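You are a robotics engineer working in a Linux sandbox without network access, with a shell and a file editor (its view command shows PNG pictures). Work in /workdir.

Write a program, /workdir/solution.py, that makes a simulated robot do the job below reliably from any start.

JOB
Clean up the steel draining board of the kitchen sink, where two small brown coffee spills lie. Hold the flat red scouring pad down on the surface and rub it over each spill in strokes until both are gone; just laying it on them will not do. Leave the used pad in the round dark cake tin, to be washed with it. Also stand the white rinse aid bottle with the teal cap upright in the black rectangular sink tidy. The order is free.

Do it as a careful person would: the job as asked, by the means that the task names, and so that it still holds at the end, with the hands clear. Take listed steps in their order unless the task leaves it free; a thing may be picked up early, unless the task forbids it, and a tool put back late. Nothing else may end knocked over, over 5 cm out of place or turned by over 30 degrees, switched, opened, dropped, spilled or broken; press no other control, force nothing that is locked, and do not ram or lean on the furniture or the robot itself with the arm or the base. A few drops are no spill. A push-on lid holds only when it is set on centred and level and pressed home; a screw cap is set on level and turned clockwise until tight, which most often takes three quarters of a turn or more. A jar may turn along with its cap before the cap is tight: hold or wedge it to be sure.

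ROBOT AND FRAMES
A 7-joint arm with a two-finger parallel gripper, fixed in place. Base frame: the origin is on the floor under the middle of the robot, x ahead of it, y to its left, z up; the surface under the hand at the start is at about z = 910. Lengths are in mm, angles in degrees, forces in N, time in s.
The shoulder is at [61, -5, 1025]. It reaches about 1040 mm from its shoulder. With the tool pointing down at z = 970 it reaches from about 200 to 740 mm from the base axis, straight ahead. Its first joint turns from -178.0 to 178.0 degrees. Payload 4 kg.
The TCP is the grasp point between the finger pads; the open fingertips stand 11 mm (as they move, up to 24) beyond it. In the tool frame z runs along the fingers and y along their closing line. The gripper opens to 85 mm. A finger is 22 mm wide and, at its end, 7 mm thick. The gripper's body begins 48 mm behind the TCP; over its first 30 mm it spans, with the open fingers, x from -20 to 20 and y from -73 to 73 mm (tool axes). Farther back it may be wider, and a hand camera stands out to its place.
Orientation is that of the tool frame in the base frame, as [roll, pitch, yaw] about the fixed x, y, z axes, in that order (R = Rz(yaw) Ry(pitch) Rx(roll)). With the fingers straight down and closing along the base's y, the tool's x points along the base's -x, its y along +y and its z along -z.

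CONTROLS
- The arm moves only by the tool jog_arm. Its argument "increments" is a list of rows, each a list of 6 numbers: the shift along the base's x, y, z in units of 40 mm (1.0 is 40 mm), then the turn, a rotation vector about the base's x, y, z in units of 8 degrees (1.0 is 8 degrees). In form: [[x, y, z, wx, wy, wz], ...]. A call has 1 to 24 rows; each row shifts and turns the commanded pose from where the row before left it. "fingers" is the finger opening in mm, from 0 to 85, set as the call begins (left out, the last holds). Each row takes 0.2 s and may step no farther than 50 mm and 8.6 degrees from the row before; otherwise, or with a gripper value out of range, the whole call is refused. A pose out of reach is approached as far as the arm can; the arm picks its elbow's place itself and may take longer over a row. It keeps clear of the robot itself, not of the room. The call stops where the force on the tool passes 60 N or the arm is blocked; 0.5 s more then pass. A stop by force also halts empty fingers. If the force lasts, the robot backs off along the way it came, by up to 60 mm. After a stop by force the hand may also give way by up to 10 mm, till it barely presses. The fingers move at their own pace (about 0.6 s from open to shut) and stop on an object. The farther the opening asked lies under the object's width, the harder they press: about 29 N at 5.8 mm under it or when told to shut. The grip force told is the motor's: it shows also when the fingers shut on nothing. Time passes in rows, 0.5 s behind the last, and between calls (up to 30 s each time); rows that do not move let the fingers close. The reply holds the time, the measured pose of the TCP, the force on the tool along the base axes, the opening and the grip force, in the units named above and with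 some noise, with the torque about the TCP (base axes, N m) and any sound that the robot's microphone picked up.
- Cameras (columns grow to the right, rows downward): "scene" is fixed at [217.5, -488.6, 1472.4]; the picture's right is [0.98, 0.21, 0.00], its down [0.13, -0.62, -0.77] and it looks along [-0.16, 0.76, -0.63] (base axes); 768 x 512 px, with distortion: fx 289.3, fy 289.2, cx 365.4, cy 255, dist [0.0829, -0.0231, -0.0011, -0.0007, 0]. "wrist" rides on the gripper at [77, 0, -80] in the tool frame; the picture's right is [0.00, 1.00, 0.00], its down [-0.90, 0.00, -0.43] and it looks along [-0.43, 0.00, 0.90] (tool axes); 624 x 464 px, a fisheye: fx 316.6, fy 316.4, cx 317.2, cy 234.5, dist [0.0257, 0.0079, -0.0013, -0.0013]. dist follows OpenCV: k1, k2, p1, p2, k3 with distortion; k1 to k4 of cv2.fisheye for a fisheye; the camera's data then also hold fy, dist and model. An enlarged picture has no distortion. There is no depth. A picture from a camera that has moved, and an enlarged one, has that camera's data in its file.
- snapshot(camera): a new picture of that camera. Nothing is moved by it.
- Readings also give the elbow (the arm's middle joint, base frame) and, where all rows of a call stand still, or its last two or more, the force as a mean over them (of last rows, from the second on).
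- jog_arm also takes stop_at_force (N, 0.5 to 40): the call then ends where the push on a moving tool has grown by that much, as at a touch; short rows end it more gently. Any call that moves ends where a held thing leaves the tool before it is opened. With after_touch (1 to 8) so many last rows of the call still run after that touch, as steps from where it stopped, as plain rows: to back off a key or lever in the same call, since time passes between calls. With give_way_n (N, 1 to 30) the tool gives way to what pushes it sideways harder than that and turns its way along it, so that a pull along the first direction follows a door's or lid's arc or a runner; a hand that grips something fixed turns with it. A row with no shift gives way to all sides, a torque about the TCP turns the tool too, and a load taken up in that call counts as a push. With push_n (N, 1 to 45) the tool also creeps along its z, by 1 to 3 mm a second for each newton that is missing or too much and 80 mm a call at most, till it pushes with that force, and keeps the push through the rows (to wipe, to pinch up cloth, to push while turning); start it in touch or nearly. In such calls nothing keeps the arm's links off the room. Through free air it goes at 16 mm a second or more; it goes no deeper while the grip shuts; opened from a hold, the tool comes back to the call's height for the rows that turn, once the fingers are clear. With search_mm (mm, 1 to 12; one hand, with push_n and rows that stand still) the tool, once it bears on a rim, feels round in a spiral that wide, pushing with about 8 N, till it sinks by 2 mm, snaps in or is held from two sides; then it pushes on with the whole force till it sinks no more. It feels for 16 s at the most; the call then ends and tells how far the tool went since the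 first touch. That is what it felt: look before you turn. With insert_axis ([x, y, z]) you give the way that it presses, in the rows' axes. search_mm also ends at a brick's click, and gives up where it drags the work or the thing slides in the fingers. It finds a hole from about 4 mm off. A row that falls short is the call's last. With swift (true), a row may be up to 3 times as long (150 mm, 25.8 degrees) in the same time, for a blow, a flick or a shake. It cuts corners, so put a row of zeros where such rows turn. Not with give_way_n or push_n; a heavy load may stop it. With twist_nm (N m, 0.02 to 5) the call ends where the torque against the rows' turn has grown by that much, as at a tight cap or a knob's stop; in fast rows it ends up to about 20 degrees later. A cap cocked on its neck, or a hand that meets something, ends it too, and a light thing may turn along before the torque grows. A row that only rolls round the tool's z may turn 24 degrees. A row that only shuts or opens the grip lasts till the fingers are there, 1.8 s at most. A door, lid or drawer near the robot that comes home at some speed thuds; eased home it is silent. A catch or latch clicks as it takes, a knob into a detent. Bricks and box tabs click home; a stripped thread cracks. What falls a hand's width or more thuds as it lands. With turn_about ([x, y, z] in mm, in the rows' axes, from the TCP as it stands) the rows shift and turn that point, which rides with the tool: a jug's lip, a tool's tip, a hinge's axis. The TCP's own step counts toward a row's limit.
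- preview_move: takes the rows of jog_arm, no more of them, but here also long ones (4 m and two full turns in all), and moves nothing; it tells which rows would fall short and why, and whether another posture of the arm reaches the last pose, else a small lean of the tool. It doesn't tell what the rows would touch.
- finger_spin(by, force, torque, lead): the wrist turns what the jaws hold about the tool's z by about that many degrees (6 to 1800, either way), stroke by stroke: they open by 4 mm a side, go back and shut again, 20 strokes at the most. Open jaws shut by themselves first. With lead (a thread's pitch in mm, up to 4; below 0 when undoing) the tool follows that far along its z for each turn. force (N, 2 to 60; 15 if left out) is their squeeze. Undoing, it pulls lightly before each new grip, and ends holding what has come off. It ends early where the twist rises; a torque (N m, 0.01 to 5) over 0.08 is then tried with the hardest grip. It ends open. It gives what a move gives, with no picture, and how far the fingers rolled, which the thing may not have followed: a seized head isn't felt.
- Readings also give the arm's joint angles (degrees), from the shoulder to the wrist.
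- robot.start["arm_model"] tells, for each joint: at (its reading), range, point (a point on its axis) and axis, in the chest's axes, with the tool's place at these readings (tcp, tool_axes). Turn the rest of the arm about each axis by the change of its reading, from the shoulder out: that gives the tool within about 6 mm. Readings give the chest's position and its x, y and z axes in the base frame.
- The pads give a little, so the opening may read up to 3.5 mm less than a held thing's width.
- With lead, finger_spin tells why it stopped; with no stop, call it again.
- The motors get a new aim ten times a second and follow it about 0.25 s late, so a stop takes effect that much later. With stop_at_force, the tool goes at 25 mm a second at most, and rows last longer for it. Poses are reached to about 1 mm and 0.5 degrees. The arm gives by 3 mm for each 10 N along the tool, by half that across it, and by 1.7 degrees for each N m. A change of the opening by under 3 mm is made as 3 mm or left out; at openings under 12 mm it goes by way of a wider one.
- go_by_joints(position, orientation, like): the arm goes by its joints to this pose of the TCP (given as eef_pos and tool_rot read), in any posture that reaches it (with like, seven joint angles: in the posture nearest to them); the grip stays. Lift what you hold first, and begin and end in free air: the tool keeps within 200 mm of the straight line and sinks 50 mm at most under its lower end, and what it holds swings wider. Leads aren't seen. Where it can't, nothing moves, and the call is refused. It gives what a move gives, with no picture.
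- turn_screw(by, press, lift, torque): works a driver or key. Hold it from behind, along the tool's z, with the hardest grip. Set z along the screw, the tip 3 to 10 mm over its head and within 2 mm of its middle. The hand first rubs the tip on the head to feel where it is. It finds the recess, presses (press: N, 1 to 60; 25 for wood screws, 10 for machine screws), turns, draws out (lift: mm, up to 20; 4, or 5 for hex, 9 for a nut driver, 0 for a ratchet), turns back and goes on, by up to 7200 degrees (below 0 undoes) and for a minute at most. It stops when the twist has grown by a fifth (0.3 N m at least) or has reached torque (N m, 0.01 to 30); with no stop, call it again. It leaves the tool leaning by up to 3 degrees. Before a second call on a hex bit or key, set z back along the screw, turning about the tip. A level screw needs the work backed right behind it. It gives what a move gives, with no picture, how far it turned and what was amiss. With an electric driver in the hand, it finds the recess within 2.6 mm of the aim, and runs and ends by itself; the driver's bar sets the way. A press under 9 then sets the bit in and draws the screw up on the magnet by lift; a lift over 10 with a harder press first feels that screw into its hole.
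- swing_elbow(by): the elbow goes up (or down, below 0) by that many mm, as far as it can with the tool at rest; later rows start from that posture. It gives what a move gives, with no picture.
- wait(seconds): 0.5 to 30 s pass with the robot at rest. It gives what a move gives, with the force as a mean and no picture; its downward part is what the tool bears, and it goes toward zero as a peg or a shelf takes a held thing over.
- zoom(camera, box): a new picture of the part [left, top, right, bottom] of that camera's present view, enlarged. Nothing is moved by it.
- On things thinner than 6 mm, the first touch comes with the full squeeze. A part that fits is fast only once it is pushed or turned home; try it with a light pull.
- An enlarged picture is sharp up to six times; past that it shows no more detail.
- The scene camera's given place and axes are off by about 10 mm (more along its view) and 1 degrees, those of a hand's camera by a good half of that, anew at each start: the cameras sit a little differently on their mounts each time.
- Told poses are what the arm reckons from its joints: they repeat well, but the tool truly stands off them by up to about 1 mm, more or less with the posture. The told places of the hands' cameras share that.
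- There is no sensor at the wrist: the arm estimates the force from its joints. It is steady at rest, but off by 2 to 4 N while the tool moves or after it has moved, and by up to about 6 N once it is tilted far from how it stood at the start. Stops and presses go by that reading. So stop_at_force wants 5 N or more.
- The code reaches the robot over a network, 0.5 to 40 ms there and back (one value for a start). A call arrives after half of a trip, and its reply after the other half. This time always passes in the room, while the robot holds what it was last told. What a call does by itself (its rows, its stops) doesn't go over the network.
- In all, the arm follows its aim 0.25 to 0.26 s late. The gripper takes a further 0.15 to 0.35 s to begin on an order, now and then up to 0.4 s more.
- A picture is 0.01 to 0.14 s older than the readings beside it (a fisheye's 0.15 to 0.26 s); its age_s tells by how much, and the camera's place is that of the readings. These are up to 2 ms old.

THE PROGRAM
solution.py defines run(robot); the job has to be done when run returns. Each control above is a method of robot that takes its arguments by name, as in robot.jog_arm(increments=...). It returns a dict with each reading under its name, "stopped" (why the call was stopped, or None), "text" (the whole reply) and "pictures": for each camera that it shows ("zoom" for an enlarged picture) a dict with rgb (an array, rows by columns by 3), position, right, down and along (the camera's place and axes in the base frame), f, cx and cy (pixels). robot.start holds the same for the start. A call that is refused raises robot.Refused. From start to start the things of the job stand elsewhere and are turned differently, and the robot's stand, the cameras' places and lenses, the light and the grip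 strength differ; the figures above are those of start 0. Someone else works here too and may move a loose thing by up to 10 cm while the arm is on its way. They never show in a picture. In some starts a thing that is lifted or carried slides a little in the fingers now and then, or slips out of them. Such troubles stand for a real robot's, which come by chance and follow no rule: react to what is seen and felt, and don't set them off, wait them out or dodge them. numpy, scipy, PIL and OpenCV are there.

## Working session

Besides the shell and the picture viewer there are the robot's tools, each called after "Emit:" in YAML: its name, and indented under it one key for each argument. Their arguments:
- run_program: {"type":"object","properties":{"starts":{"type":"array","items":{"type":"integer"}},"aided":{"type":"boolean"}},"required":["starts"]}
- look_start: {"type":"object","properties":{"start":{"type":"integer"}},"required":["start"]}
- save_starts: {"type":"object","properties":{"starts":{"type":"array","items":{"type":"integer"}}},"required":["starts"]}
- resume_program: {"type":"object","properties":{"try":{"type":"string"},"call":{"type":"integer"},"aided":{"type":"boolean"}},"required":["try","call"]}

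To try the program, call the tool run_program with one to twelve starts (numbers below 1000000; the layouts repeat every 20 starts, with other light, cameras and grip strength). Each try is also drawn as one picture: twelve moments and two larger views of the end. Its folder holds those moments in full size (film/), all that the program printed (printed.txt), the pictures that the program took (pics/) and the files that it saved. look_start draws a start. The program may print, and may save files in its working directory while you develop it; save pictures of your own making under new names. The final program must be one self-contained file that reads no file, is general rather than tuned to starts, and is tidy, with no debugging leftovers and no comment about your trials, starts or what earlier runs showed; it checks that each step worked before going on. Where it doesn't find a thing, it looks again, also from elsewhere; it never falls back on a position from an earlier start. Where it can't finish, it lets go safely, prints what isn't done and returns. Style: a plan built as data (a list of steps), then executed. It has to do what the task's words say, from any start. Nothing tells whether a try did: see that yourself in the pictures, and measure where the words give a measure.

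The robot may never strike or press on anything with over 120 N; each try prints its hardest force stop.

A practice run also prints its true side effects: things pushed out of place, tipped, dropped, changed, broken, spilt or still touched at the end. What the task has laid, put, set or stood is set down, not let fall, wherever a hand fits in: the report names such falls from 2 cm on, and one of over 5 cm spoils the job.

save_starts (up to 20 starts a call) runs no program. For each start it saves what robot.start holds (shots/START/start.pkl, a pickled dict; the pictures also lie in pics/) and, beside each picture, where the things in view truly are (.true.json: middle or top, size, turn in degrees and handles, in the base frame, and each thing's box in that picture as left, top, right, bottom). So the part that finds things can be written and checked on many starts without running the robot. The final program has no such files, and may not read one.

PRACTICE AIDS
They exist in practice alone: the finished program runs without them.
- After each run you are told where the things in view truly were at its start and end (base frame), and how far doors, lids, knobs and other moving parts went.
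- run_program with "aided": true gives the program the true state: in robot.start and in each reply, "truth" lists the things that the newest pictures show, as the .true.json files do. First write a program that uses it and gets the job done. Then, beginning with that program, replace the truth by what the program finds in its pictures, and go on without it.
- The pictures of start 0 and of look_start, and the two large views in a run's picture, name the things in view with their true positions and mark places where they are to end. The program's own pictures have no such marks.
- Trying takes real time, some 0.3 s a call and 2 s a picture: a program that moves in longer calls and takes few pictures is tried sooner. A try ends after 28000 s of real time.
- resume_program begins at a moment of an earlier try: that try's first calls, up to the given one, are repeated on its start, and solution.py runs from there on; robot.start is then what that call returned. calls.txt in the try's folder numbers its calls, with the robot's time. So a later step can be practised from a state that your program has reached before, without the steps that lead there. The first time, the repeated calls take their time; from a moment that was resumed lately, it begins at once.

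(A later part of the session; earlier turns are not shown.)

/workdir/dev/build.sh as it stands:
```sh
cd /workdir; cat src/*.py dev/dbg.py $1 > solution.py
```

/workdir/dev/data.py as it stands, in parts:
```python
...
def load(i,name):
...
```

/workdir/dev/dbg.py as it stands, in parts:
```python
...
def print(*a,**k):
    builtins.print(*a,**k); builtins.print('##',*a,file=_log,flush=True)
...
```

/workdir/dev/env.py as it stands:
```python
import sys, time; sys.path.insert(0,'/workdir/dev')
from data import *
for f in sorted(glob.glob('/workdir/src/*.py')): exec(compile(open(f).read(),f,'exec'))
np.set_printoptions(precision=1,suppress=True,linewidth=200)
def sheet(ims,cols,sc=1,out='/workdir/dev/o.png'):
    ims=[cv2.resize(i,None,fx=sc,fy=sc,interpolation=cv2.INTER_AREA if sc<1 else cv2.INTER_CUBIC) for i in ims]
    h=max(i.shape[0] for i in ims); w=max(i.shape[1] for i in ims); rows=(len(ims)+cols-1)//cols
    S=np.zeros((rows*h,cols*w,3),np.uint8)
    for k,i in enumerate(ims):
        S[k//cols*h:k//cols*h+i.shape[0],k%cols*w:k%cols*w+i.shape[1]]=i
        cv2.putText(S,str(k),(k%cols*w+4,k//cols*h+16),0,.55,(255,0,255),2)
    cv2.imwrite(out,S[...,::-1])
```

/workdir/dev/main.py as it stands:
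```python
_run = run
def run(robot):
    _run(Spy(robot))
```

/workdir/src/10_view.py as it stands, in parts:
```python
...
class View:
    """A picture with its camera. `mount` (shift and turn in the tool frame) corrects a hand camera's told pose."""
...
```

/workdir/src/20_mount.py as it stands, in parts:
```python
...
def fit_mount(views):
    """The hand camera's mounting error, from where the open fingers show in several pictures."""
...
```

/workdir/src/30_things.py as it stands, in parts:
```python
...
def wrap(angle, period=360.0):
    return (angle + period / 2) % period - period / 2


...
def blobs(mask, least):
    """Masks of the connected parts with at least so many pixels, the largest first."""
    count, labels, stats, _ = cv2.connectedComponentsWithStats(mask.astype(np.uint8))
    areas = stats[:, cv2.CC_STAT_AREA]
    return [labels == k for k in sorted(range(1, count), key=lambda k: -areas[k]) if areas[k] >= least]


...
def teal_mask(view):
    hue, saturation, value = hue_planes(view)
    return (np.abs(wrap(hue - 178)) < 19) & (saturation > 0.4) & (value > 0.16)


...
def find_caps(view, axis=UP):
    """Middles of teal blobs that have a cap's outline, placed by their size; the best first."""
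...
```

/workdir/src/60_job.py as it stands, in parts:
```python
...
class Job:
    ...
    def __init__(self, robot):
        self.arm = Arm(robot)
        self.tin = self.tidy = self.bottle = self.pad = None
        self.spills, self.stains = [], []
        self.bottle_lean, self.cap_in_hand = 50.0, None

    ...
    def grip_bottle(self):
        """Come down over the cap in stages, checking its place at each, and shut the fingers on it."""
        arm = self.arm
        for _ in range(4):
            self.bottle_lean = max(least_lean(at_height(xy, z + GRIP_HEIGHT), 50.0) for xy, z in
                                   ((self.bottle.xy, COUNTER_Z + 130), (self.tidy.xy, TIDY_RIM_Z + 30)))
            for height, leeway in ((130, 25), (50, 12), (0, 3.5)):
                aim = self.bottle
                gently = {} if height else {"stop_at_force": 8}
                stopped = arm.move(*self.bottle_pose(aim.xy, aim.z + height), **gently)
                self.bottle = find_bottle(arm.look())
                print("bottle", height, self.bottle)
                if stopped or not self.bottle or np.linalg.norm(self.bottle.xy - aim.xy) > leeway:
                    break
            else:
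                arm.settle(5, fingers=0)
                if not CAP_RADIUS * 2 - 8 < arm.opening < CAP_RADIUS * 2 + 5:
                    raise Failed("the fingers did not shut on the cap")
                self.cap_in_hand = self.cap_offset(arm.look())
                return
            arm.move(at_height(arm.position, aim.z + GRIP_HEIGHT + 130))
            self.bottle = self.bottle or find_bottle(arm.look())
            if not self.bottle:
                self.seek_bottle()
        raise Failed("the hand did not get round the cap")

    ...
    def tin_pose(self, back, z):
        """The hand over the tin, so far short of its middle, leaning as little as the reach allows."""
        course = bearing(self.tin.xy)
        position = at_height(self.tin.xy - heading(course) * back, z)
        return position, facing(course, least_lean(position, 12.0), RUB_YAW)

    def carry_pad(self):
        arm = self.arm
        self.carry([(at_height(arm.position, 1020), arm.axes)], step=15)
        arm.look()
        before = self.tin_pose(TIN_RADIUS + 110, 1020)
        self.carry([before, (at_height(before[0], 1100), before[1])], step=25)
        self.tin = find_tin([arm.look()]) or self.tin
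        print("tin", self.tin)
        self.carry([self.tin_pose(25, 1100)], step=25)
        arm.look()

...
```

View /workdir/dev/o.png

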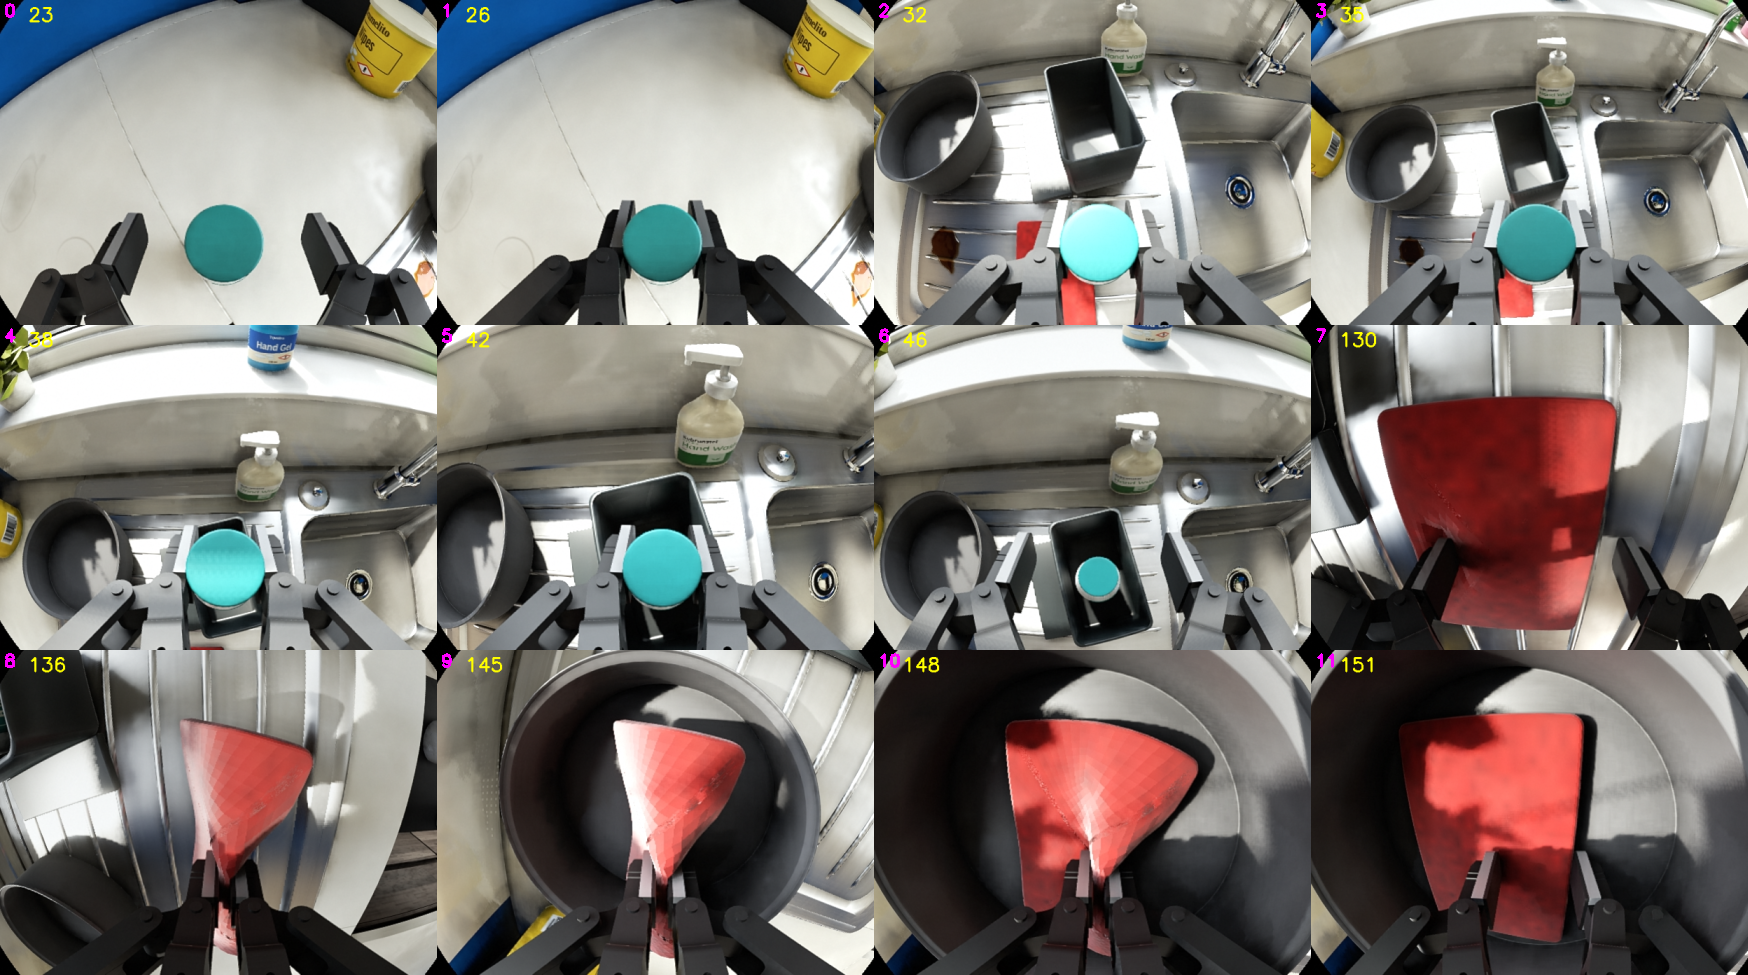

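```bash
cd /workdir; python3 - <<'E'
p='src/30_things.py'; s=open(p).read()
s=s.replace('''    return (np.abs(wrap(hue - 178)) < 19) & (saturation > 0.4) & (value > 0.16)
''','''    sunlit = view.rgb[..., 1:].min(2) > 235
    return (np.abs(wrap(hue - 178)) < 19) & (saturation > np.where(sunlit, 0.14, 0.4)) & (value > 0.16)
''')
open(p,'w').write(s)
p='src/60_job.py'; s=open(p).read()
s=s.replace("GRIP_HEIGHT), 50.0) for","GRIP_HEIGHT), 42.0) for").replace("self.cap_in_hand = 50.0, None","self.cap_in_hand = 42.0, None")
s=s.replace("tin_pose(25,","tin_pose(32,")
open(p,'w').write(s)
E
cat > dev/t11.py <<'E'
exec(open('/workdir/dev/env.py').read())
def V(run,n,mount=None): return View(pickle.load(open(f'/workdir/runs/{run}/view{n:03d}.pkl','rb')),mount=mount)
import os
ns=sorted(int(f[4:7]) for f in os.listdir('/workdir/runs/011_start0') if f.startswith('view'))
m=fit_mount([V('011_start0',n) for n in ns[:3]])[0]
for n in (23,26,29,32,35,38,42):
    v=V('011_start0',n,m); print(n,[(c-v.tcp) for c in find_caps(v)], np.sqrt(blobs(teal_mask(v),100)[0].sum()/np.pi), np.sqrt(blobs(teal_mask(v)&v.clear,100)[0].sum()/np.pi))
E
python3 dev/t11.py; sh dev/build.sh dev/main.py
```

```text
23 [array([-0.3,  0.2,  7.5])] 55.0366866455908 51.748826773794896
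26 [array([0.6, 0.5, 5.8])] 55.752094477111044 43.77471318953923
29 [array([0.1, 0.5, 6.4])] 55.69497141449163 43.53774652212117
32 [array([-2.5, -2.4, 13.1])] 55.483104719215554 42.3442981860993
35 [array([-3.4,  0.4, 18.6])] 55.883255930101015 42.997021047456954
38 [array([-0.8, -0.1, 12.5])] 56.88530832248706 43.61444577011535
42 [array([-2.3,  0.4, 17.9])] 57.06408796835518 43.50117554000852
```

Emit:
run_program:
  starts: [1,2,3,5,6,8,9,10,13,16,17,19]
  aided: true

```text
start 1: the program ran to its end; ended at 404 s after 313 calls; force stops 0; side effects: sink tidy tipped; sink spray tipped; sink tidy was pushed out of place; sink tidy was dropped, not set down; picture: runs/012_start1/film.png
truly, at the start (base frame, mm): rinse aid bottle middle [431.0, 540.0, 994.0], turned 141.0 degrees; scouring pad middle [508.0, 130.0, 913.0], turned 180.0 degrees; cake tin top [722.0, 339.0, 915.0], turned 180.0 degrees; lid middle [431.0, 540.0, 1073.0], turned 141.0 degrees
truly, at the end (base frame, mm): rinse aid bottle middle [569.0, -345.0, 766.0], turned 45.0 degrees; sink tidy top [769.0, -292.0, 815.0], turned -87.0 degrees; scouring pad middle [729.0, 342.0, 920.0]; cake tin top [720.0, 339.0, 915.0], turned -180.0 degrees; soap dispenser pump middle [862.0, 20.0, 1071.0], slid to -0.0 (shut 0.0, open 13.0); cake tin middle [720.0, 337.0, 949.0], turned -180.0 degrees; soap dispenser middle [862.0, 10.0, 981.0], turned -90.0 degrees; hand gel bottle middle [975.0, 0.0, 1166.0], turned -90.0 degrees
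truly, parts that move: soap dispenser pump slides from 0 (shut) to 13 (open) mm: -0 at the start, -0 to -0 on the way, -0 at the end; kitchen sink tap spout turns from 0 (shut) to 60 (open) degrees: 0 at the start, 0 to 0 on the way, 0 at the end; kitchen sink tap lever turns from 0 (shut) to 40 (open) degrees: -0 at the start, -0 to -0 on the way, -0 at the end
r the spills off the draining board: the pad did not follow the fingers
fixtures <725.4,342.1 yaw -3 s 0.78> <654.1,-212.1 yaw -83 s 0.64>
spills [(array([510. , 282.3]), array([560. , 320.3])), (array([454. ,  36.3]), array([474. , 102.3]))] <465.8,188.4 yaw -84 s 0.82>
route (np.float64(52.809819640160796), [(array([465.8, 188.4]), -91), (array([465.8, 188.4]), -91), (array([492.2, 185.7]), -91), (array([492.2, 185.7]), np.float64(-96.67267866130669)), (array([492.2, 185.7]), np.float64(-96.67267866130669))])
pad 1030 <464.6,188.9 yaw -84 s 0.88>
pad 962 <463.5,188.0 yaw -84 s 0.55>
pad None <465.7,189.1 yaw -85 s 0.53>
route (np.float64(52.83163937549619), [(array([465.4, 188.4]), -90.8), (array([465.4, 188.4]), -90.8), (array([492.2, 185.7]), -90.8), (array([492.2, 185.7]), np.float64(-95.8786874834605)), (array([492.2, 185.7]), np.float64(-95.8786874834605))])
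stains [(array([506. , 278.3]), array([564. , 324.3]), 2112), (array([530. , -21.7]), array([552. ,  32.3]), 908)] <489.1,185.4 yaw -88 s 1.00>
pad 1030 <487.7,187.0 yaw -88 s 0.88>
pad 962 <487.8,185.7 yaw -88 s 0.55>
pad None <488.8,187.0 yaw -88 s 0.53>
lane 535.0 535.0 (np.float64(241.29166588909078), np.float64(326.2916658890908))
pad <535.5,192.5 yaw -89 s 0.50> [535.7 189.6 933.4]
lane 541.0 541.0 (np.float64(65.29166588909078), np.float64(-19.70833411090922))
pad None [541.4 177.2 933.3]
scour the spills off the draining board: the pad did not follow the fingers
fixtures <722.5,340.8 yaw 4 s 0.74> <651.3,-155.5 yaw 86 s 0.69>
spills [(array([510. , 282.3]), array([560. , 320.3])), (array([454. ,  36.3]), array([474. , 102.3]))] <542.5,177.2 yaw 89 s 1.00>
route (np.float64(52.96446968502334), [(array([542.5, 177.2]), -91), (array([492.2, 177.2]), -91), (array([492.2, 185.7]), -91), (array([492.2, 185.7]), np.float64(-89.81565616744473)), (array([492.2, 185.7]), np.float64(-89.81565616744473))])
pad 1030 <541.6,178.6 yaw 89 s 0.88>
pad 962 <542.3,177.8 yaw 89 s 0.55>
pad None <542.8,178.5 yaw 89 s 0.53>
route (np.float64(52.97478588720889), [(array([543.3, 178.9]), -90.5), (array([492.2, 178.9]), -90.5), (array([492.2, 185.7]), -90.5), (array([492.2, 185.7]), np.float64(-89.65952957362953)), (array([492.2, 185.7]), np.float64(-89.65952957362953))])
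stains [] <498.2,181.2 yaw 88 s 1.00>
pad 1030 <497.6,182.7 yaw 88 s 1.00>
pad 962 <497.5,181.9 yaw 89 s 0.62>
pad None <498.7,182.5 yaw -90 s 0.53>
pinch 6.3
tin <724.0,343.7 yaw 1 s 0.97>
Not done: stand the rinse aid bottle in the sink tidy

start 2: the program ran to its end; ended at 435 s after 329 calls; force stops 0; side effects: sink spray tipped; sink tidy was pushed out of place; sink spray was dropped, not set down; picture: runs/012_start2/film.png
truly, at the start (base frame, mm): rinse aid bottle middle [440.0, 540.0, 994.0], turned -141.0 degrees; scouring pad middle [508.0, 80.0, 913.0], turned 180.0 degrees; cake tin top [722.0, 289.0, 915.0], turned 180.0 degrees; sink tidy middle [715.0, 47.0, 958.0], turned 18.0 degrees
truly, at the end (base frame, mm): rinse aid bottle middle [550.0, -281.0, 766.0], turned -169.0 degrees; scouring pad middle [729.0, 292.0, 920.0]; cake tin top [722.0, 289.0, 915.0], turned 180.0 degrees; sink tidy middle [653.0, -15.0, 958.0], turned 96.0 degrees; cake tin middle [722.0, 288.0, 949.0], turned 180.0 degrees; soap dispenser pump middle [862.0, -30.0, 1071.0], slid to -0.0 (shut 0.0, open 13.0); soap dispenser middle [862.0, -40.0, 981.0], turned -90.0 degrees
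truly, parts that move: soap dispenser pump slides from 0 (shut) to 13 (open) mm: -0 at the start, -0 to -0 on the way, -0 at the end; kitchen sink tap spout turns from 0 (shut) to 60 (open) degrees: 0 at the start, 0 to 0 on the way, 0 at the end; kitchen window catch turns from 0 (shut) to 90 (open) degrees: 0 at the start, 0 to 0 on the way, 0 at the end; kitchen sink tap lever turns from 0 (shut) to 40 (open) degrees: -0 at the start, -0 to -0 on the way, -0 at the end
(array([474.3, 125.7]), np.float64(-64.87084207793173))])
stains [(array([486. , -40.5]), array([544. ,  37.5]), 3428), (array([508. , 229.5]), array([570. , 279.5]), 2356), (array([536. ,  49.5]), array([544. ,  59.5]), 72)] <476.5,126.7 yaw 88 s 1.00>
pad 1030 <471.7,125.4 yaw 89 s 0.88>
pad 962 <471.1,125.2 yaw 88 s 0.55>
pad None <471.3,126.1 yaw 88 s 0.53>
lane 473.0 515.0 (np.float64(58.46439907986462), np.float64(-26.53560092013538))
pad None [473.4 123.7 931.9]
scour the spills off the draining board: the pad did not follow the fingers
fixtures <695.0,280.6 yaw 1 s 0.64> <649.7,-22.0 yaw 91 s 1.24>
spills [(array([514. , 231.5]), array([574. , 279.5])), (array([490. , -34.5]), array([538. ,  27.5]))] <455.0,155.6 yaw -89 s 0.78>
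route (np.float64(52.94883199282475), [(array([455. , 155.6]), -91), (array([455. , 155.6]), -91), (array([499.3, 125.7]), -91), (array([499.3, 125.7]), np.float64(-92.03893357250837)), (array([499.3, 125.7]), np.float64(-92.03893357250837))])
pad 1030 <448.8,154.1 yaw -88 s 0.82>
pad 962 <448.4,154.1 yaw -89 s 0.55>
pad None <448.3,154.3 yaw -90 s 0.55>
route (np.float64(52.973354259124264), [(array([449.9, 153.7]), -90.60000000000001), (array([449.9, 153.7]), -90.60000000000001), (array([499.3, 125.7]), -90.60000000000001), (array([499.3, 125.7]), np.float64(-91.08819136252446)), (array([499.3, 125.7]), np.float64(-91.08819136252446))])
stains [(array([514. , -44.5]), array([574. ,  35.5]), 2972), (array([508. , 231.5]), array([570. , 279.5]), 2384)] <498.7,129.1 yaw -90 s 1.00>
pad 1030 <494.1,127.9 yaw -90 s 0.88>
pad 962 <493.6,128.0 yaw -90 s 0.55>
pad None <493.7,128.9 yaw -90 s 0.50>
lane 502.0 544.0 (np.float64(55.46439907986462), np.float64(-29.53560092013538))
pad <503.7,122.7 yaw 88 s 0.53> [502.8 121.5 933.2]
lane 509.0 539.0 (np.float64(195.46439907986462), np.float64(280.4643990798646))
pad <508.3,137.5 yaw -90 s 0.50> [508.  132.9 933.4]
stains [(array([558. , -16.5]), array([572. ,  11.5]), 372)] <506.1,127.5 yaw 90 s 1.00>
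pad 1030 <501.8,126.5 yaw 90 s 0.88>
pad 962 <501.6,126.5 yaw 90 s 0.55>
pad None <501.7,127.7 yaw -90 s 0.50>
lane 523.0 565.0 (np.float64(57.46439907986462), np.float64(-27.53560092013538))
pad <521.5,126.7 yaw -85 s 0.53> [522.7 122.8 933.5]
stains [] <502.0,133.1 yaw -85 s 1.00>
pad 1030 <497.9,132.1 yaw -85 s 1.00>
pad 962 <497.3,132.6 yaw -84 s 0.60>
pad None <498.1,133.3 yaw -83 s 0.53>
pinch 5.3
tin <725.6,291.7 yaw 2 s 0.94>
Not done: stand the rinse aid bottle in the sink tidy

start 3: the program ran to its end; ended at 222 s after 169 calls; force stops 0; side effects: none; picture: runs/012_start3/film.png
truly, at the start (base frame, mm): rinse aid bottle middle [256.0, 451.0, 994.0], turned 123.0 degrees; sink tidy top [735.0, 28.0, 912.0], turned -175.0 degrees; scouring pad middle [508.0, 80.0, 913.0], turned 180.0 degrees; cake tin top [722.0, 290.0, 915.0], turned 180.0 degrees; lid middle [256.0, 451.0, 1073.0], turned 123.0 degrees
truly, at the end (base frame, mm): rinse aid bottle middle [737.0, 28.0, 996.0], turned 59.0 degrees; scouring pad middle [728.0, 292.0, 920.0]; cake tin top [720.0, 289.0, 915.0], turned -180.0 degrees; lid middle [737.0, 28.0, 1075.0], turned 59.0 degrees; sink tidy middle [708.0, 25.0, 958.0], turned -175.0 degrees; cake tin middle [720.0, 288.0, 949.0], turned -180.0 degrees; soap dispenser pump middle [862.0, -30.0, 1071.0], slid to -0.0 (shut 0.0, open 13.0); soap dispenser middle [862.0, -40.0, 981.0], turned -90.0 degrees
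truly, parts that move: soap dispenser pump slides from 0 (shut) to 13 (open) mm: -0 at the start, -0 to -0 on the way, -0 at the end; kitchen sink tap spout turns from 0 (shut) to 60 (open) degrees: 0 at the start, 0 to 0 on the way, 0 at the end; kitchen sink tap lever turns from 0 (shut) to 40 (open) degrees: -0 at the start, -0 to -0 on the way, -0 at the end
fixtures <725.1,292.9 yaw 2 s 0.92> <737.3,28.4 yaw -175 s 1.09>
bottle 130 <255.1,452.4 yaw 0 s 0.00>
bottle 50 <254.9,452.2 yaw 0 s 0.00>
bottle 0 <254.9,451.7 yaw 0 s 0.00>
caps [array([ 3.2, -1.2, -4.4])]
caps [array([ 3.2, -1.4, -4.1])]
caps []
fixtures <725.5,292.2 yaw -1 s 1.01> <737.3,28.5 yaw -175 s 1.19>
caps [array([ 4.2, -0.6, -6.2])]
foot 911.5999999999999 stopped in row 12: the force on the tool changed by as much as was asked; the commanded pose now lies on the row's line, as far along as the tool got
fixtures None None
bottle <737.0,29.2 yaw 0 s 0.00>
fixtures <725.8,292.8 yaw 4 s 0.71> <738.9,28.2 yaw -175 s 0.85>
spills [(array([512. , -25.5]), array([568. ,  24.5])), (array([508. , 228.5]), array([570. , 278.5]))] <509.9,79.6 yaw 0 s 1.00>
route (np.float64(50.10922360286676), [(array([509.9,  79.6]), -135), (array([509.9,  79.6]), -135), (array([521.5, 126.4]), -135), (array([521.5, 126.4]), np.float64(-45.307453428892074)), (array([531.5, 126.4]), np.float64(-45.307453428892074))])
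pad 1030 <506.8,78.2 yaw 0 s 0.97>
pad 962 <534.0,17.1 yaw -0 s 0.80>
route (np.float64(50.11568719587709), [(array([533. ,  16.8]), -47), (array([521.5,  16.8]), -47), (array([521.5, 126.4]), -47), (array([521.5, 126.4]), np.float64(-136.47709347076363)), (array([531.5, 126.4]), np.float64(-136.47709347076363))])
pad 1030 <536.5,18.1 yaw -1 s 0.93>
pad 962 <536.4,18.1 yaw -1 s 0.72>
pad None <536.0,18.4 yaw -0 s 0.55>
route (np.float64(50.1133719366179), [(array([536.8,  17.9]), -47.0), (array([521.5,  17.9]), -47.0), (array([521.5, 126.4]), -47.0), (array([521.5, 126.4]), np.float64(-136.55426877940317)), (array([531.5, 126.4]), np.float64(-136.55426877940317))])
stains [(array([500. , -81.5]), array([582. , -33.5]), 2636), (array([504. , 226.5]), array([566. , 276.5]), 2440)] <529.8,127.4 yaw -90 s 1.00>
pad 1030 <528.2,125.9 yaw -90 s 0.93>
pad 962 <528.1,125.5 yaw -89 s 0.55>
pad None <528.5,125.8 yaw -90 s 0.50>
lane 541.0 541.0 (np.float64(2.4934747294972794), np.float64(-82.50652527050272))
pad <543.2,121.8 yaw 90 s 0.53> [541.9 123.2 933.1]
lane 535.0 535.0 (np.float64(191.49347472949728), np.float64(276.4934747294973))
pad <534.1,134.9 yaw -89 s 0.50> [534.6 133.  933.1]
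stains [] <533.7,128.5 yaw -90 s 1.00>
pad 1030 <532.0,126.7 yaw -90 s 1.00>
pad 962 <532.6,126.3 yaw -89 s 0.68>
pad None <533.1,127.0 yaw -88 s 0.55>
pinch 7.4
tin <724.0,291.1 yaw 2 s 0.92>
The job is done.

start 5: the program ran to its end; ended at 248 s after 188 calls; force stops 0; side effects: none; picture: runs/012_start5/film.png
truly, at the start (base frame, mm): rinse aid bottle middle [551.0, 692.0, 994.0], turned 69.0 degrees; sink tidy top [775.0, 19.0, 912.0], turned -180.0 degrees; scouring pad middle [564.0, 92.0, 913.0], turned 161.0 degrees; cake tin top [772.0, 290.0, 915.0], turned 180.0 degrees
truly, at the end (base frame, mm): rinse aid bottle middle [776.0, 18.0, 996.0], turned 16.0 degrees; sink tidy top [775.0, 19.0, 912.0], turned -179.0 degrees; scouring pad middle [779.0, 293.0, 920.0]; cake tin top [769.0, 289.0, 915.0], turned -180.0 degrees; lid middle [776.0, 18.0, 1075.0], turned 16.0 degrees; sink tidy middle [748.0, 19.0, 958.0], turned -179.0 degrees; cake tin middle [769.0, 288.0, 949.0], turned -180.0 degrees; soap dispenser pump middle [912.0, -30.0, 1071.0], slid to -0.0 (shut 0.0, open 13.0)
truly, parts that move: soap dispenser pump slides from 0 (shut) to 13 (open) mm: -0 at the start, -0 to -0 on the way, -0 at the end; kitchen sink tap spout turns from 0 (shut) to 60 (open) degrees: 0 at the start, 0 to 0 on the way, 0 at the end; kitchen window catch turns from 0 (shut) to 90 (open) degrees: 0 at the start, 0 to 0 on the way, 0 at the end; kitchen sink tap lever turns from 0 (shut) to 40 (open) degrees: -0 at the start, -0 to -0 on the way, -0 at the end
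fixtures <776.3,291.9 yaw 1 s 0.96> <776.0,19.1 yaw -180 s 0.95>
bottle 130 <552.1,693.3 yaw 0 s 0.00>
bottle 50 <551.6,692.0 yaw 0 s 0.00>
bottle 0 <551.7,691.7 yaw 0 s 0.00>
caps [array([ 5.8, -0.7, -5.5])]
caps [array([ 5.8, -0.4, -6.2])]
caps []
fixtures <777.4,293.3 yaw 7 s 0.96> <777.0,18.5 yaw -0 s 1.11>
caps [array([ 5.9,  0.7, -5.5])]
foot 912.8 stopped in row 12: the force on the tool changed by as much as was asked; the commanded pose now lies on the row's line, as far along as the tool got
fixtures None None
bottle <778.3,17.6 yaw 0 s 0.00>
fixtures <718.7,262.5 yaw 2 s 0.50> <687.5,27.9 yaw 0 s 0.63>
spills [(array([564. , -25.5]), array([616. ,  22.5])), (array([564. , 230.5]), array([620. , 278.5]))] <565.5,91.6 yaw -19 s 1.00>
route (np.float64(21.980191217690226), [(array([565.5,  91.6]), -91), (array([526.1,  91.6]), -91), (array([526.1, 127. ]), -91), (array([526.1, 127. ]), np.float64(17.57064544876056)), (array([546.1, 127. ]), np.float64(17.57064544876056))])
pad 1030 <563.0,89.1 yaw -19 s 0.95>
pad 962 <562.7,88.8 yaw -19 s 0.85>
pad None <562.3,88.9 yaw -19 s 0.57>
route (np.float64(25.915984288327326), [(array([563.5,  89.8]), -91.1), (array([526.1,  89.8]), -91.1), (array([526.1, 127. ]), -91.1), (array([526.1, 127. ]), np.float64(17.760589959081784)), (array([546.1, 127. ]), np.float64(17.760589959081784))])
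stains [(array([560. , -27.5]), array([618. ,  28.5]), 2664), (array([554. , 228.5]), array([616. , 276.5]), 2392)] <542.4,128.7 yaw 89 s 1.00>
pad 1030 <539.8,126.5 yaw 89 s 0.90>
pad 962 <539.8,125.8 yaw 89 s 0.55>
pad None <540.0,126.3 yaw 89 s 0.55>
lane 562.0 589.0 (np.float64(60.53402722724306), np.float64(-24.465972772756942))
pad <562.2,114.9 yaw 86 s 0.57> [562.8 123.8 932. ]
lane 543.0 585.0 (np.float64(192.5340272272431), np.float64(277.5340272272431))
pad <543.7,126.9 yaw -90 s 0.55> [542.7 134.  932.1]
stains [(array([596. , 230.5]), array([618. , 276.5]), 908)] <546.5,120.7 yaw 90 s 1.00>
pad 1030 <544.8,118.4 yaw 90 s 0.88>
pad 962 <544.5,117.9 yaw -90 s 0.55>
pad None <544.5,118.5 yaw -90 s 0.53>
lane 580.0 607.0 (np.float64(193.5340272272431), np.float64(278.5340272272431))
pad <580.9,132.5 yaw 89 s 0.53> [580.3 130.4 932.3]
stains [] <552.6,125.5 yaw 90 s 1.00>
pad 1030 <550.8,123.4 yaw 90 s 1.00>
pad 962 <550.8,123.1 yaw 90 s 0.68>
pad None <551.7,123.5 yaw -89 s 0.55>
pinch 4.7
tin <772.8,288.6 yaw -3 s 0.89>
The job is done.

start 6: the program ran to its end; ended at 258 s after 197 calls; force stops 0; side effects: none; picture: runs/012_start6/film.png
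truly, at the start (base frame, mm): rinse aid bottle middle [401.0, 522.0, 994.0], turned 118.0 degrees; scouring pad middle [558.0, 130.0, 913.0], turned 180.0 degrees; cake tin top [772.0, 339.0, 915.0], turned 180.0 degrees
truly, at the end (base frame, mm): rinse aid bottle middle [740.0, 84.0, 996.0], turned 68.0 degrees; scouring pad middle [772.0, 339.0, 920.0]; cake tin top [764.0, 336.0, 915.0], turned -180.0 degrees; lid middle [740.0, 84.0, 1075.0], turned 68.0 degrees; sink tidy middle [761.0, 108.0, 958.0], turned 70.0 degrees; soap dispenser pump middle [912.0, 19.0, 1071.0], slid to -0.0 (shut 0.0, open 13.0); cake tin middle [764.0, 335.0, 949.0], turned -180.0 degrees
truly, parts that move: soap dispenser pump slides from 0 (shut) to 13 (open) mm: -0 at the start, -0 to -0 on the way, -0 at the end; kitchen sink tap spout turns from 0 (shut) to 60 (open) degrees: 0 at the start, 0 to 0 on the way, 0 at the end
1.8 yaw 70 s 1.01>
caps [array([-2.5, -2. ,  6.2])]
foot 911.5999999999999 stopped in row 12: the force on the tool changed by as much as was asked; the commanded pose now lies on the row's line, as far along as the tool got
fixtures <775.1,340.0 yaw 5 s 0.58> <751.2,81.1 yaw 71 s 0.60>
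bottle <740.1,83.7 yaw 0 s 0.00>
fixtures <710.7,306.2 yaw -0 s 0.50> <677.8,-184.3 yaw -22 s 0.60>
spills [(array([564. ,  23.1]), array([618. ,  71.1])), (array([562. , 277.1]), array([622. , 325.1]))] <561.9,128.1 yaw 0 s 1.00>
route (np.float64(50.10601616478143), [(array([561.9, 128.1]), -135), (array([537.8, 128.1]), -135), (array([537.8, 174.8]), -135), (array([537.8, 174.8]), np.float64(-45.20053882604759)), (array([547.8, 174.8]), np.float64(-45.20053882604759))])
pad 1030 <560.7,129.5 yaw 0 s 0.97>
pad 962 <565.5,44.7 yaw 0 s 0.88>
route (np.float64(50.11264308645497), [(array([564.3,  43.9]), -135), (array([537.8,  43.9]), -135), (array([537.8, 174.8]), -135), (array([537.8, 174.8]), np.float64(-45.42143621516581)), (array([547.8, 174.8]), np.float64(-45.42143621516581))])
pad 1030 <565.4,45.1 yaw 0 s 0.93>
pad 962 <564.3,45.0 yaw 0 s 0.68>
pad None <564.6,45.5 yaw 0 s 0.55>
route (np.float64(50.10374881017514), [(array([565.5,  44.8]), -135.1), (array([537.8,  44.8]), -135.1), (array([537.8, 174.8]), -135.1), (array([537.8, 174.8]), np.float64(-45.22496033917142)), (array([547.8, 174.8]), np.float64(-45.22496033917142))])
stains [(array([556. , 277.1]), array([618. , 327.1]), 2492), (array([552. , -38.9]), array([626. ,  -6.9]), 1376)] <545.7,174.1 yaw 89 s 1.00>
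pad 1030 <543.9,174.5 yaw 89 s 0.88>
pad 962 <544.1,174.2 yaw 89 s 0.55>
pad None <544.3,175.6 yaw 89 s 0.55>
lane 545.0 587.0 (np.float64(242.084735686361), np.float64(327.084735686361))
pad <546.4,182.3 yaw -89 s 0.53> [545.3 179.  933. ]
lane 559.0 589.0 (np.float64(37.084735686360986), np.float64(-47.915264313639014))
pad <561.8,177.6 yaw 90 s 0.50> [559.8 166.9 932.2]
stains [(array([596. , 279.1]), array([618. , 327.1]), 924)] <556.1,183.9 yaw 90 s 1.00>
pad 1030 <554.0,184.4 yaw -90 s 0.88>
pad 962 <554.4,184.2 yaw -90 s 0.55>
pad None <554.6,185.5 yaw -90 s 0.55>
lane 571.0 607.0 (np.float64(243.084735686361), np.float64(328.084735686361))
pad <572.5,183.7 yaw -90 s 0.50> [570.6 179.5 933. ]
stains [] <556.2,172.5 yaw 89 s 1.00>
pad 1030 <555.0,173.5 yaw 89 s 1.00>
pad 962 <554.7,172.7 yaw 90 s 0.65>
pad None <556.3,174.0 yaw -89 s 0.55>
pinch 5.9
tin <774.9,340.9 yaw 3 s 0.87>
The job is done.

start 8: the program ran to its end; ended at 211 s after 158 calls; force stops 0; side effects: none; picture: runs/012_start8/film.png
truly, at the start (base frame, mm): rinse aid bottle middle [284.0, 583.0, 994.0], turned 119.0 degrees; scouring pad middle [508.0, 130.0, 913.0], turned 180.0 degrees; cake tin top [722.0, 339.0, 915.0], turned 180.0 degrees; sink tidy middle [709.0, 106.0, 958.0], turned 130.0 degrees
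truly, at the end (base frame, mm): rinse aid bottle middle [731.0, 84.0, 996.0], turned 57.0 degrees; scouring pad middle [731.0, 343.0, 920.0]; cake tin top [722.0, 339.0, 915.0], turned 180.0 degrees; lid middle [731.0, 84.0, 1075.0], turned 57.0 degrees; sink tidy middle [709.0, 106.0, 958.0], turned 130.0 degrees; soap dispenser pump middle [862.0, 20.0, 1071.0], slid to -0.0 (shut 0.0, open 13.0); cake tin middle [722.0, 338.0, 949.0], turned 180.0 degrees; soap dispenser middle [862.0, 10.0, 981.0], turned -90.0 degrees; lid middle [975.0, 0.0, 1215.0], turned -90.0 degrees; hand gel bottle middle [975.0, 0.0, 1166.0], turned -90.0 degrees
truly, parts that move: soap dispenser pump slides from 0 (shut) to 13 (open) mm: -0 at the start, -0 to -0 on the way, -0 at the end; kitchen sink tap spout turns from 0 (shut) to 60 (open) degrees: 0 at the start, 0 to 0 on the way, 0 at the end; kitchen window catch turns from 0 (shut) to 90 (open) degrees: 0 at the start, 0 to 0 on the way, 0 at the end
fixtures <724.3,341.2 yaw -4 s 0.97> <726.7,82.0 yaw 131 s 1.14>
bottle 130 <284.5,582.3 yaw 0 s 0.00>
bottle 50 <283.5,582.2 yaw 0 s 0.00>
bottle 0 <283.2,582.4 yaw 0 s 0.00>
caps [array([ 4. , -0.4, -3.5])]
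caps [array([ 3.4, -0.6, -2.6])]
caps []
fixtures <725.0,341.1 yaw 7 s 1.07> <728.9,84.5 yaw 130 s 0.96>
caps [array([ 17.8,  -0.5, -22.8])]
foot 912.7 stopped in row 12: the force on the tool changed by as much as was asked; the commanded pose now lies on the row's line, as far along as the tool got
fixtures None None
bottle <731.1,83.8 yaw 0 s 0.00>
fixtures <725.2,342.3 yaw 7 s 0.72> <731.6,84.5 yaw 129 s 0.71>
spills [(array([512. ,  22.5]), array([568. ,  72.5])), (array([508. , 278.5]), array([570. , 326.5]))] <510.0,128.3 yaw 0 s 1.00>
route (np.float64(49.9137756656865), [(array([510. , 128.3]), -135), (array([510. , 128.3]), -135), (array([511.6, 175.2]), -135), (array([511.6, 175.2]), np.float64(-45.45918885621671)), (array([531.6, 175.2]), np.float64(-45.45918885621671))])
pad 1030 <509.2,128.8 yaw 1 s 0.95>
pad 962 <508.0,128.8 yaw 0 s 0.70>
pad None <508.6,129.0 yaw 0 s 0.57>
route (np.float64(49.9062995111098), [(array([509.7, 128.9]), -134.9), (array([509.7, 128.9]), -134.9), (array([511.6, 175.2]), -134.9), (array([511.6, 175.2]), np.float64(-45.109983703659964)), (array([531.6, 175.2]), np.float64(-45.109983703659964))])
stains [(array([510. ,  20.5]), array([570. ,  76.5]), 2684), (array([504. , 276.5]), array([566. , 326.5]), 2500)] <526.5,174.0 yaw 89 s 1.00>
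pad 1030 <526.5,173.8 yaw 89 s 0.90>
pad 962 <526.3,173.2 yaw 89 s 0.55>
pad None <526.5,174.3 yaw 89 s 0.55>
lane 540.0 540.0 (np.float64(108.47443932186218), np.float64(23.474439321862178))
pad <542.9,170.8 yaw 89 s 0.50> [541.3 172.  933.2]
lane 535.0 535.0 (np.float64(241.47443932186218), np.float64(326.4744393218622))
pad <534.9,184.2 yaw 89 s 0.53> [534.2 183.5 933.1]
stains [] <533.3,175.3 yaw 88 s 1.00>
pad 1030 <532.8,175.6 yaw 87 s 1.00>
pad 962 <532.8,174.9 yaw 88 s 0.65>
pad None <533.8,175.6 yaw 89 s 0.55>
pinch 4.8
tin <725.4,342.7 yaw -2 s 0.92>
The job is done.

start 9: the program ran to its end; ended at 306 s after 262 calls; force stops 0; side effects: sink tidy was pushed out of place; picture: runs/012_start9/film.png
truly, at the start (base frame, mm): rinse aid bottle middle [397.0, 624.0, 994.0], turned -68.0 degrees; scouring pad middle [508.0, 30.0, 913.0], turned 180.0 degrees; cake tin top [722.0, 239.0, 915.0], turned 180.0 degrees; lid middle [397.0, 624.0, 1073.0], turned -68.0 degrees
truly, at the end (base frame, mm): rinse aid bottle middle [501.0, -99.0, 999.0], turned -147.0 degrees; sink tidy top [503.0, -72.0, 914.0], turned 8.0 degrees; scouring pad middle [729.0, 241.0, 920.0]; cake tin top [721.0, 239.0, 915.0], turned -180.0 degrees; lid middle [501.0, -96.0, 1079.0], turned -147.0 degrees; cake tin middle [721.0, 238.0, 949.0], turned -180.0 degrees; sink tidy middle [530.0, -67.0, 960.0], turned 8.0 degrees; soap dispenser pump middle [862.0, -80.0, 1071.0], slid to -0.0 (shut 0.0, open 13.0)
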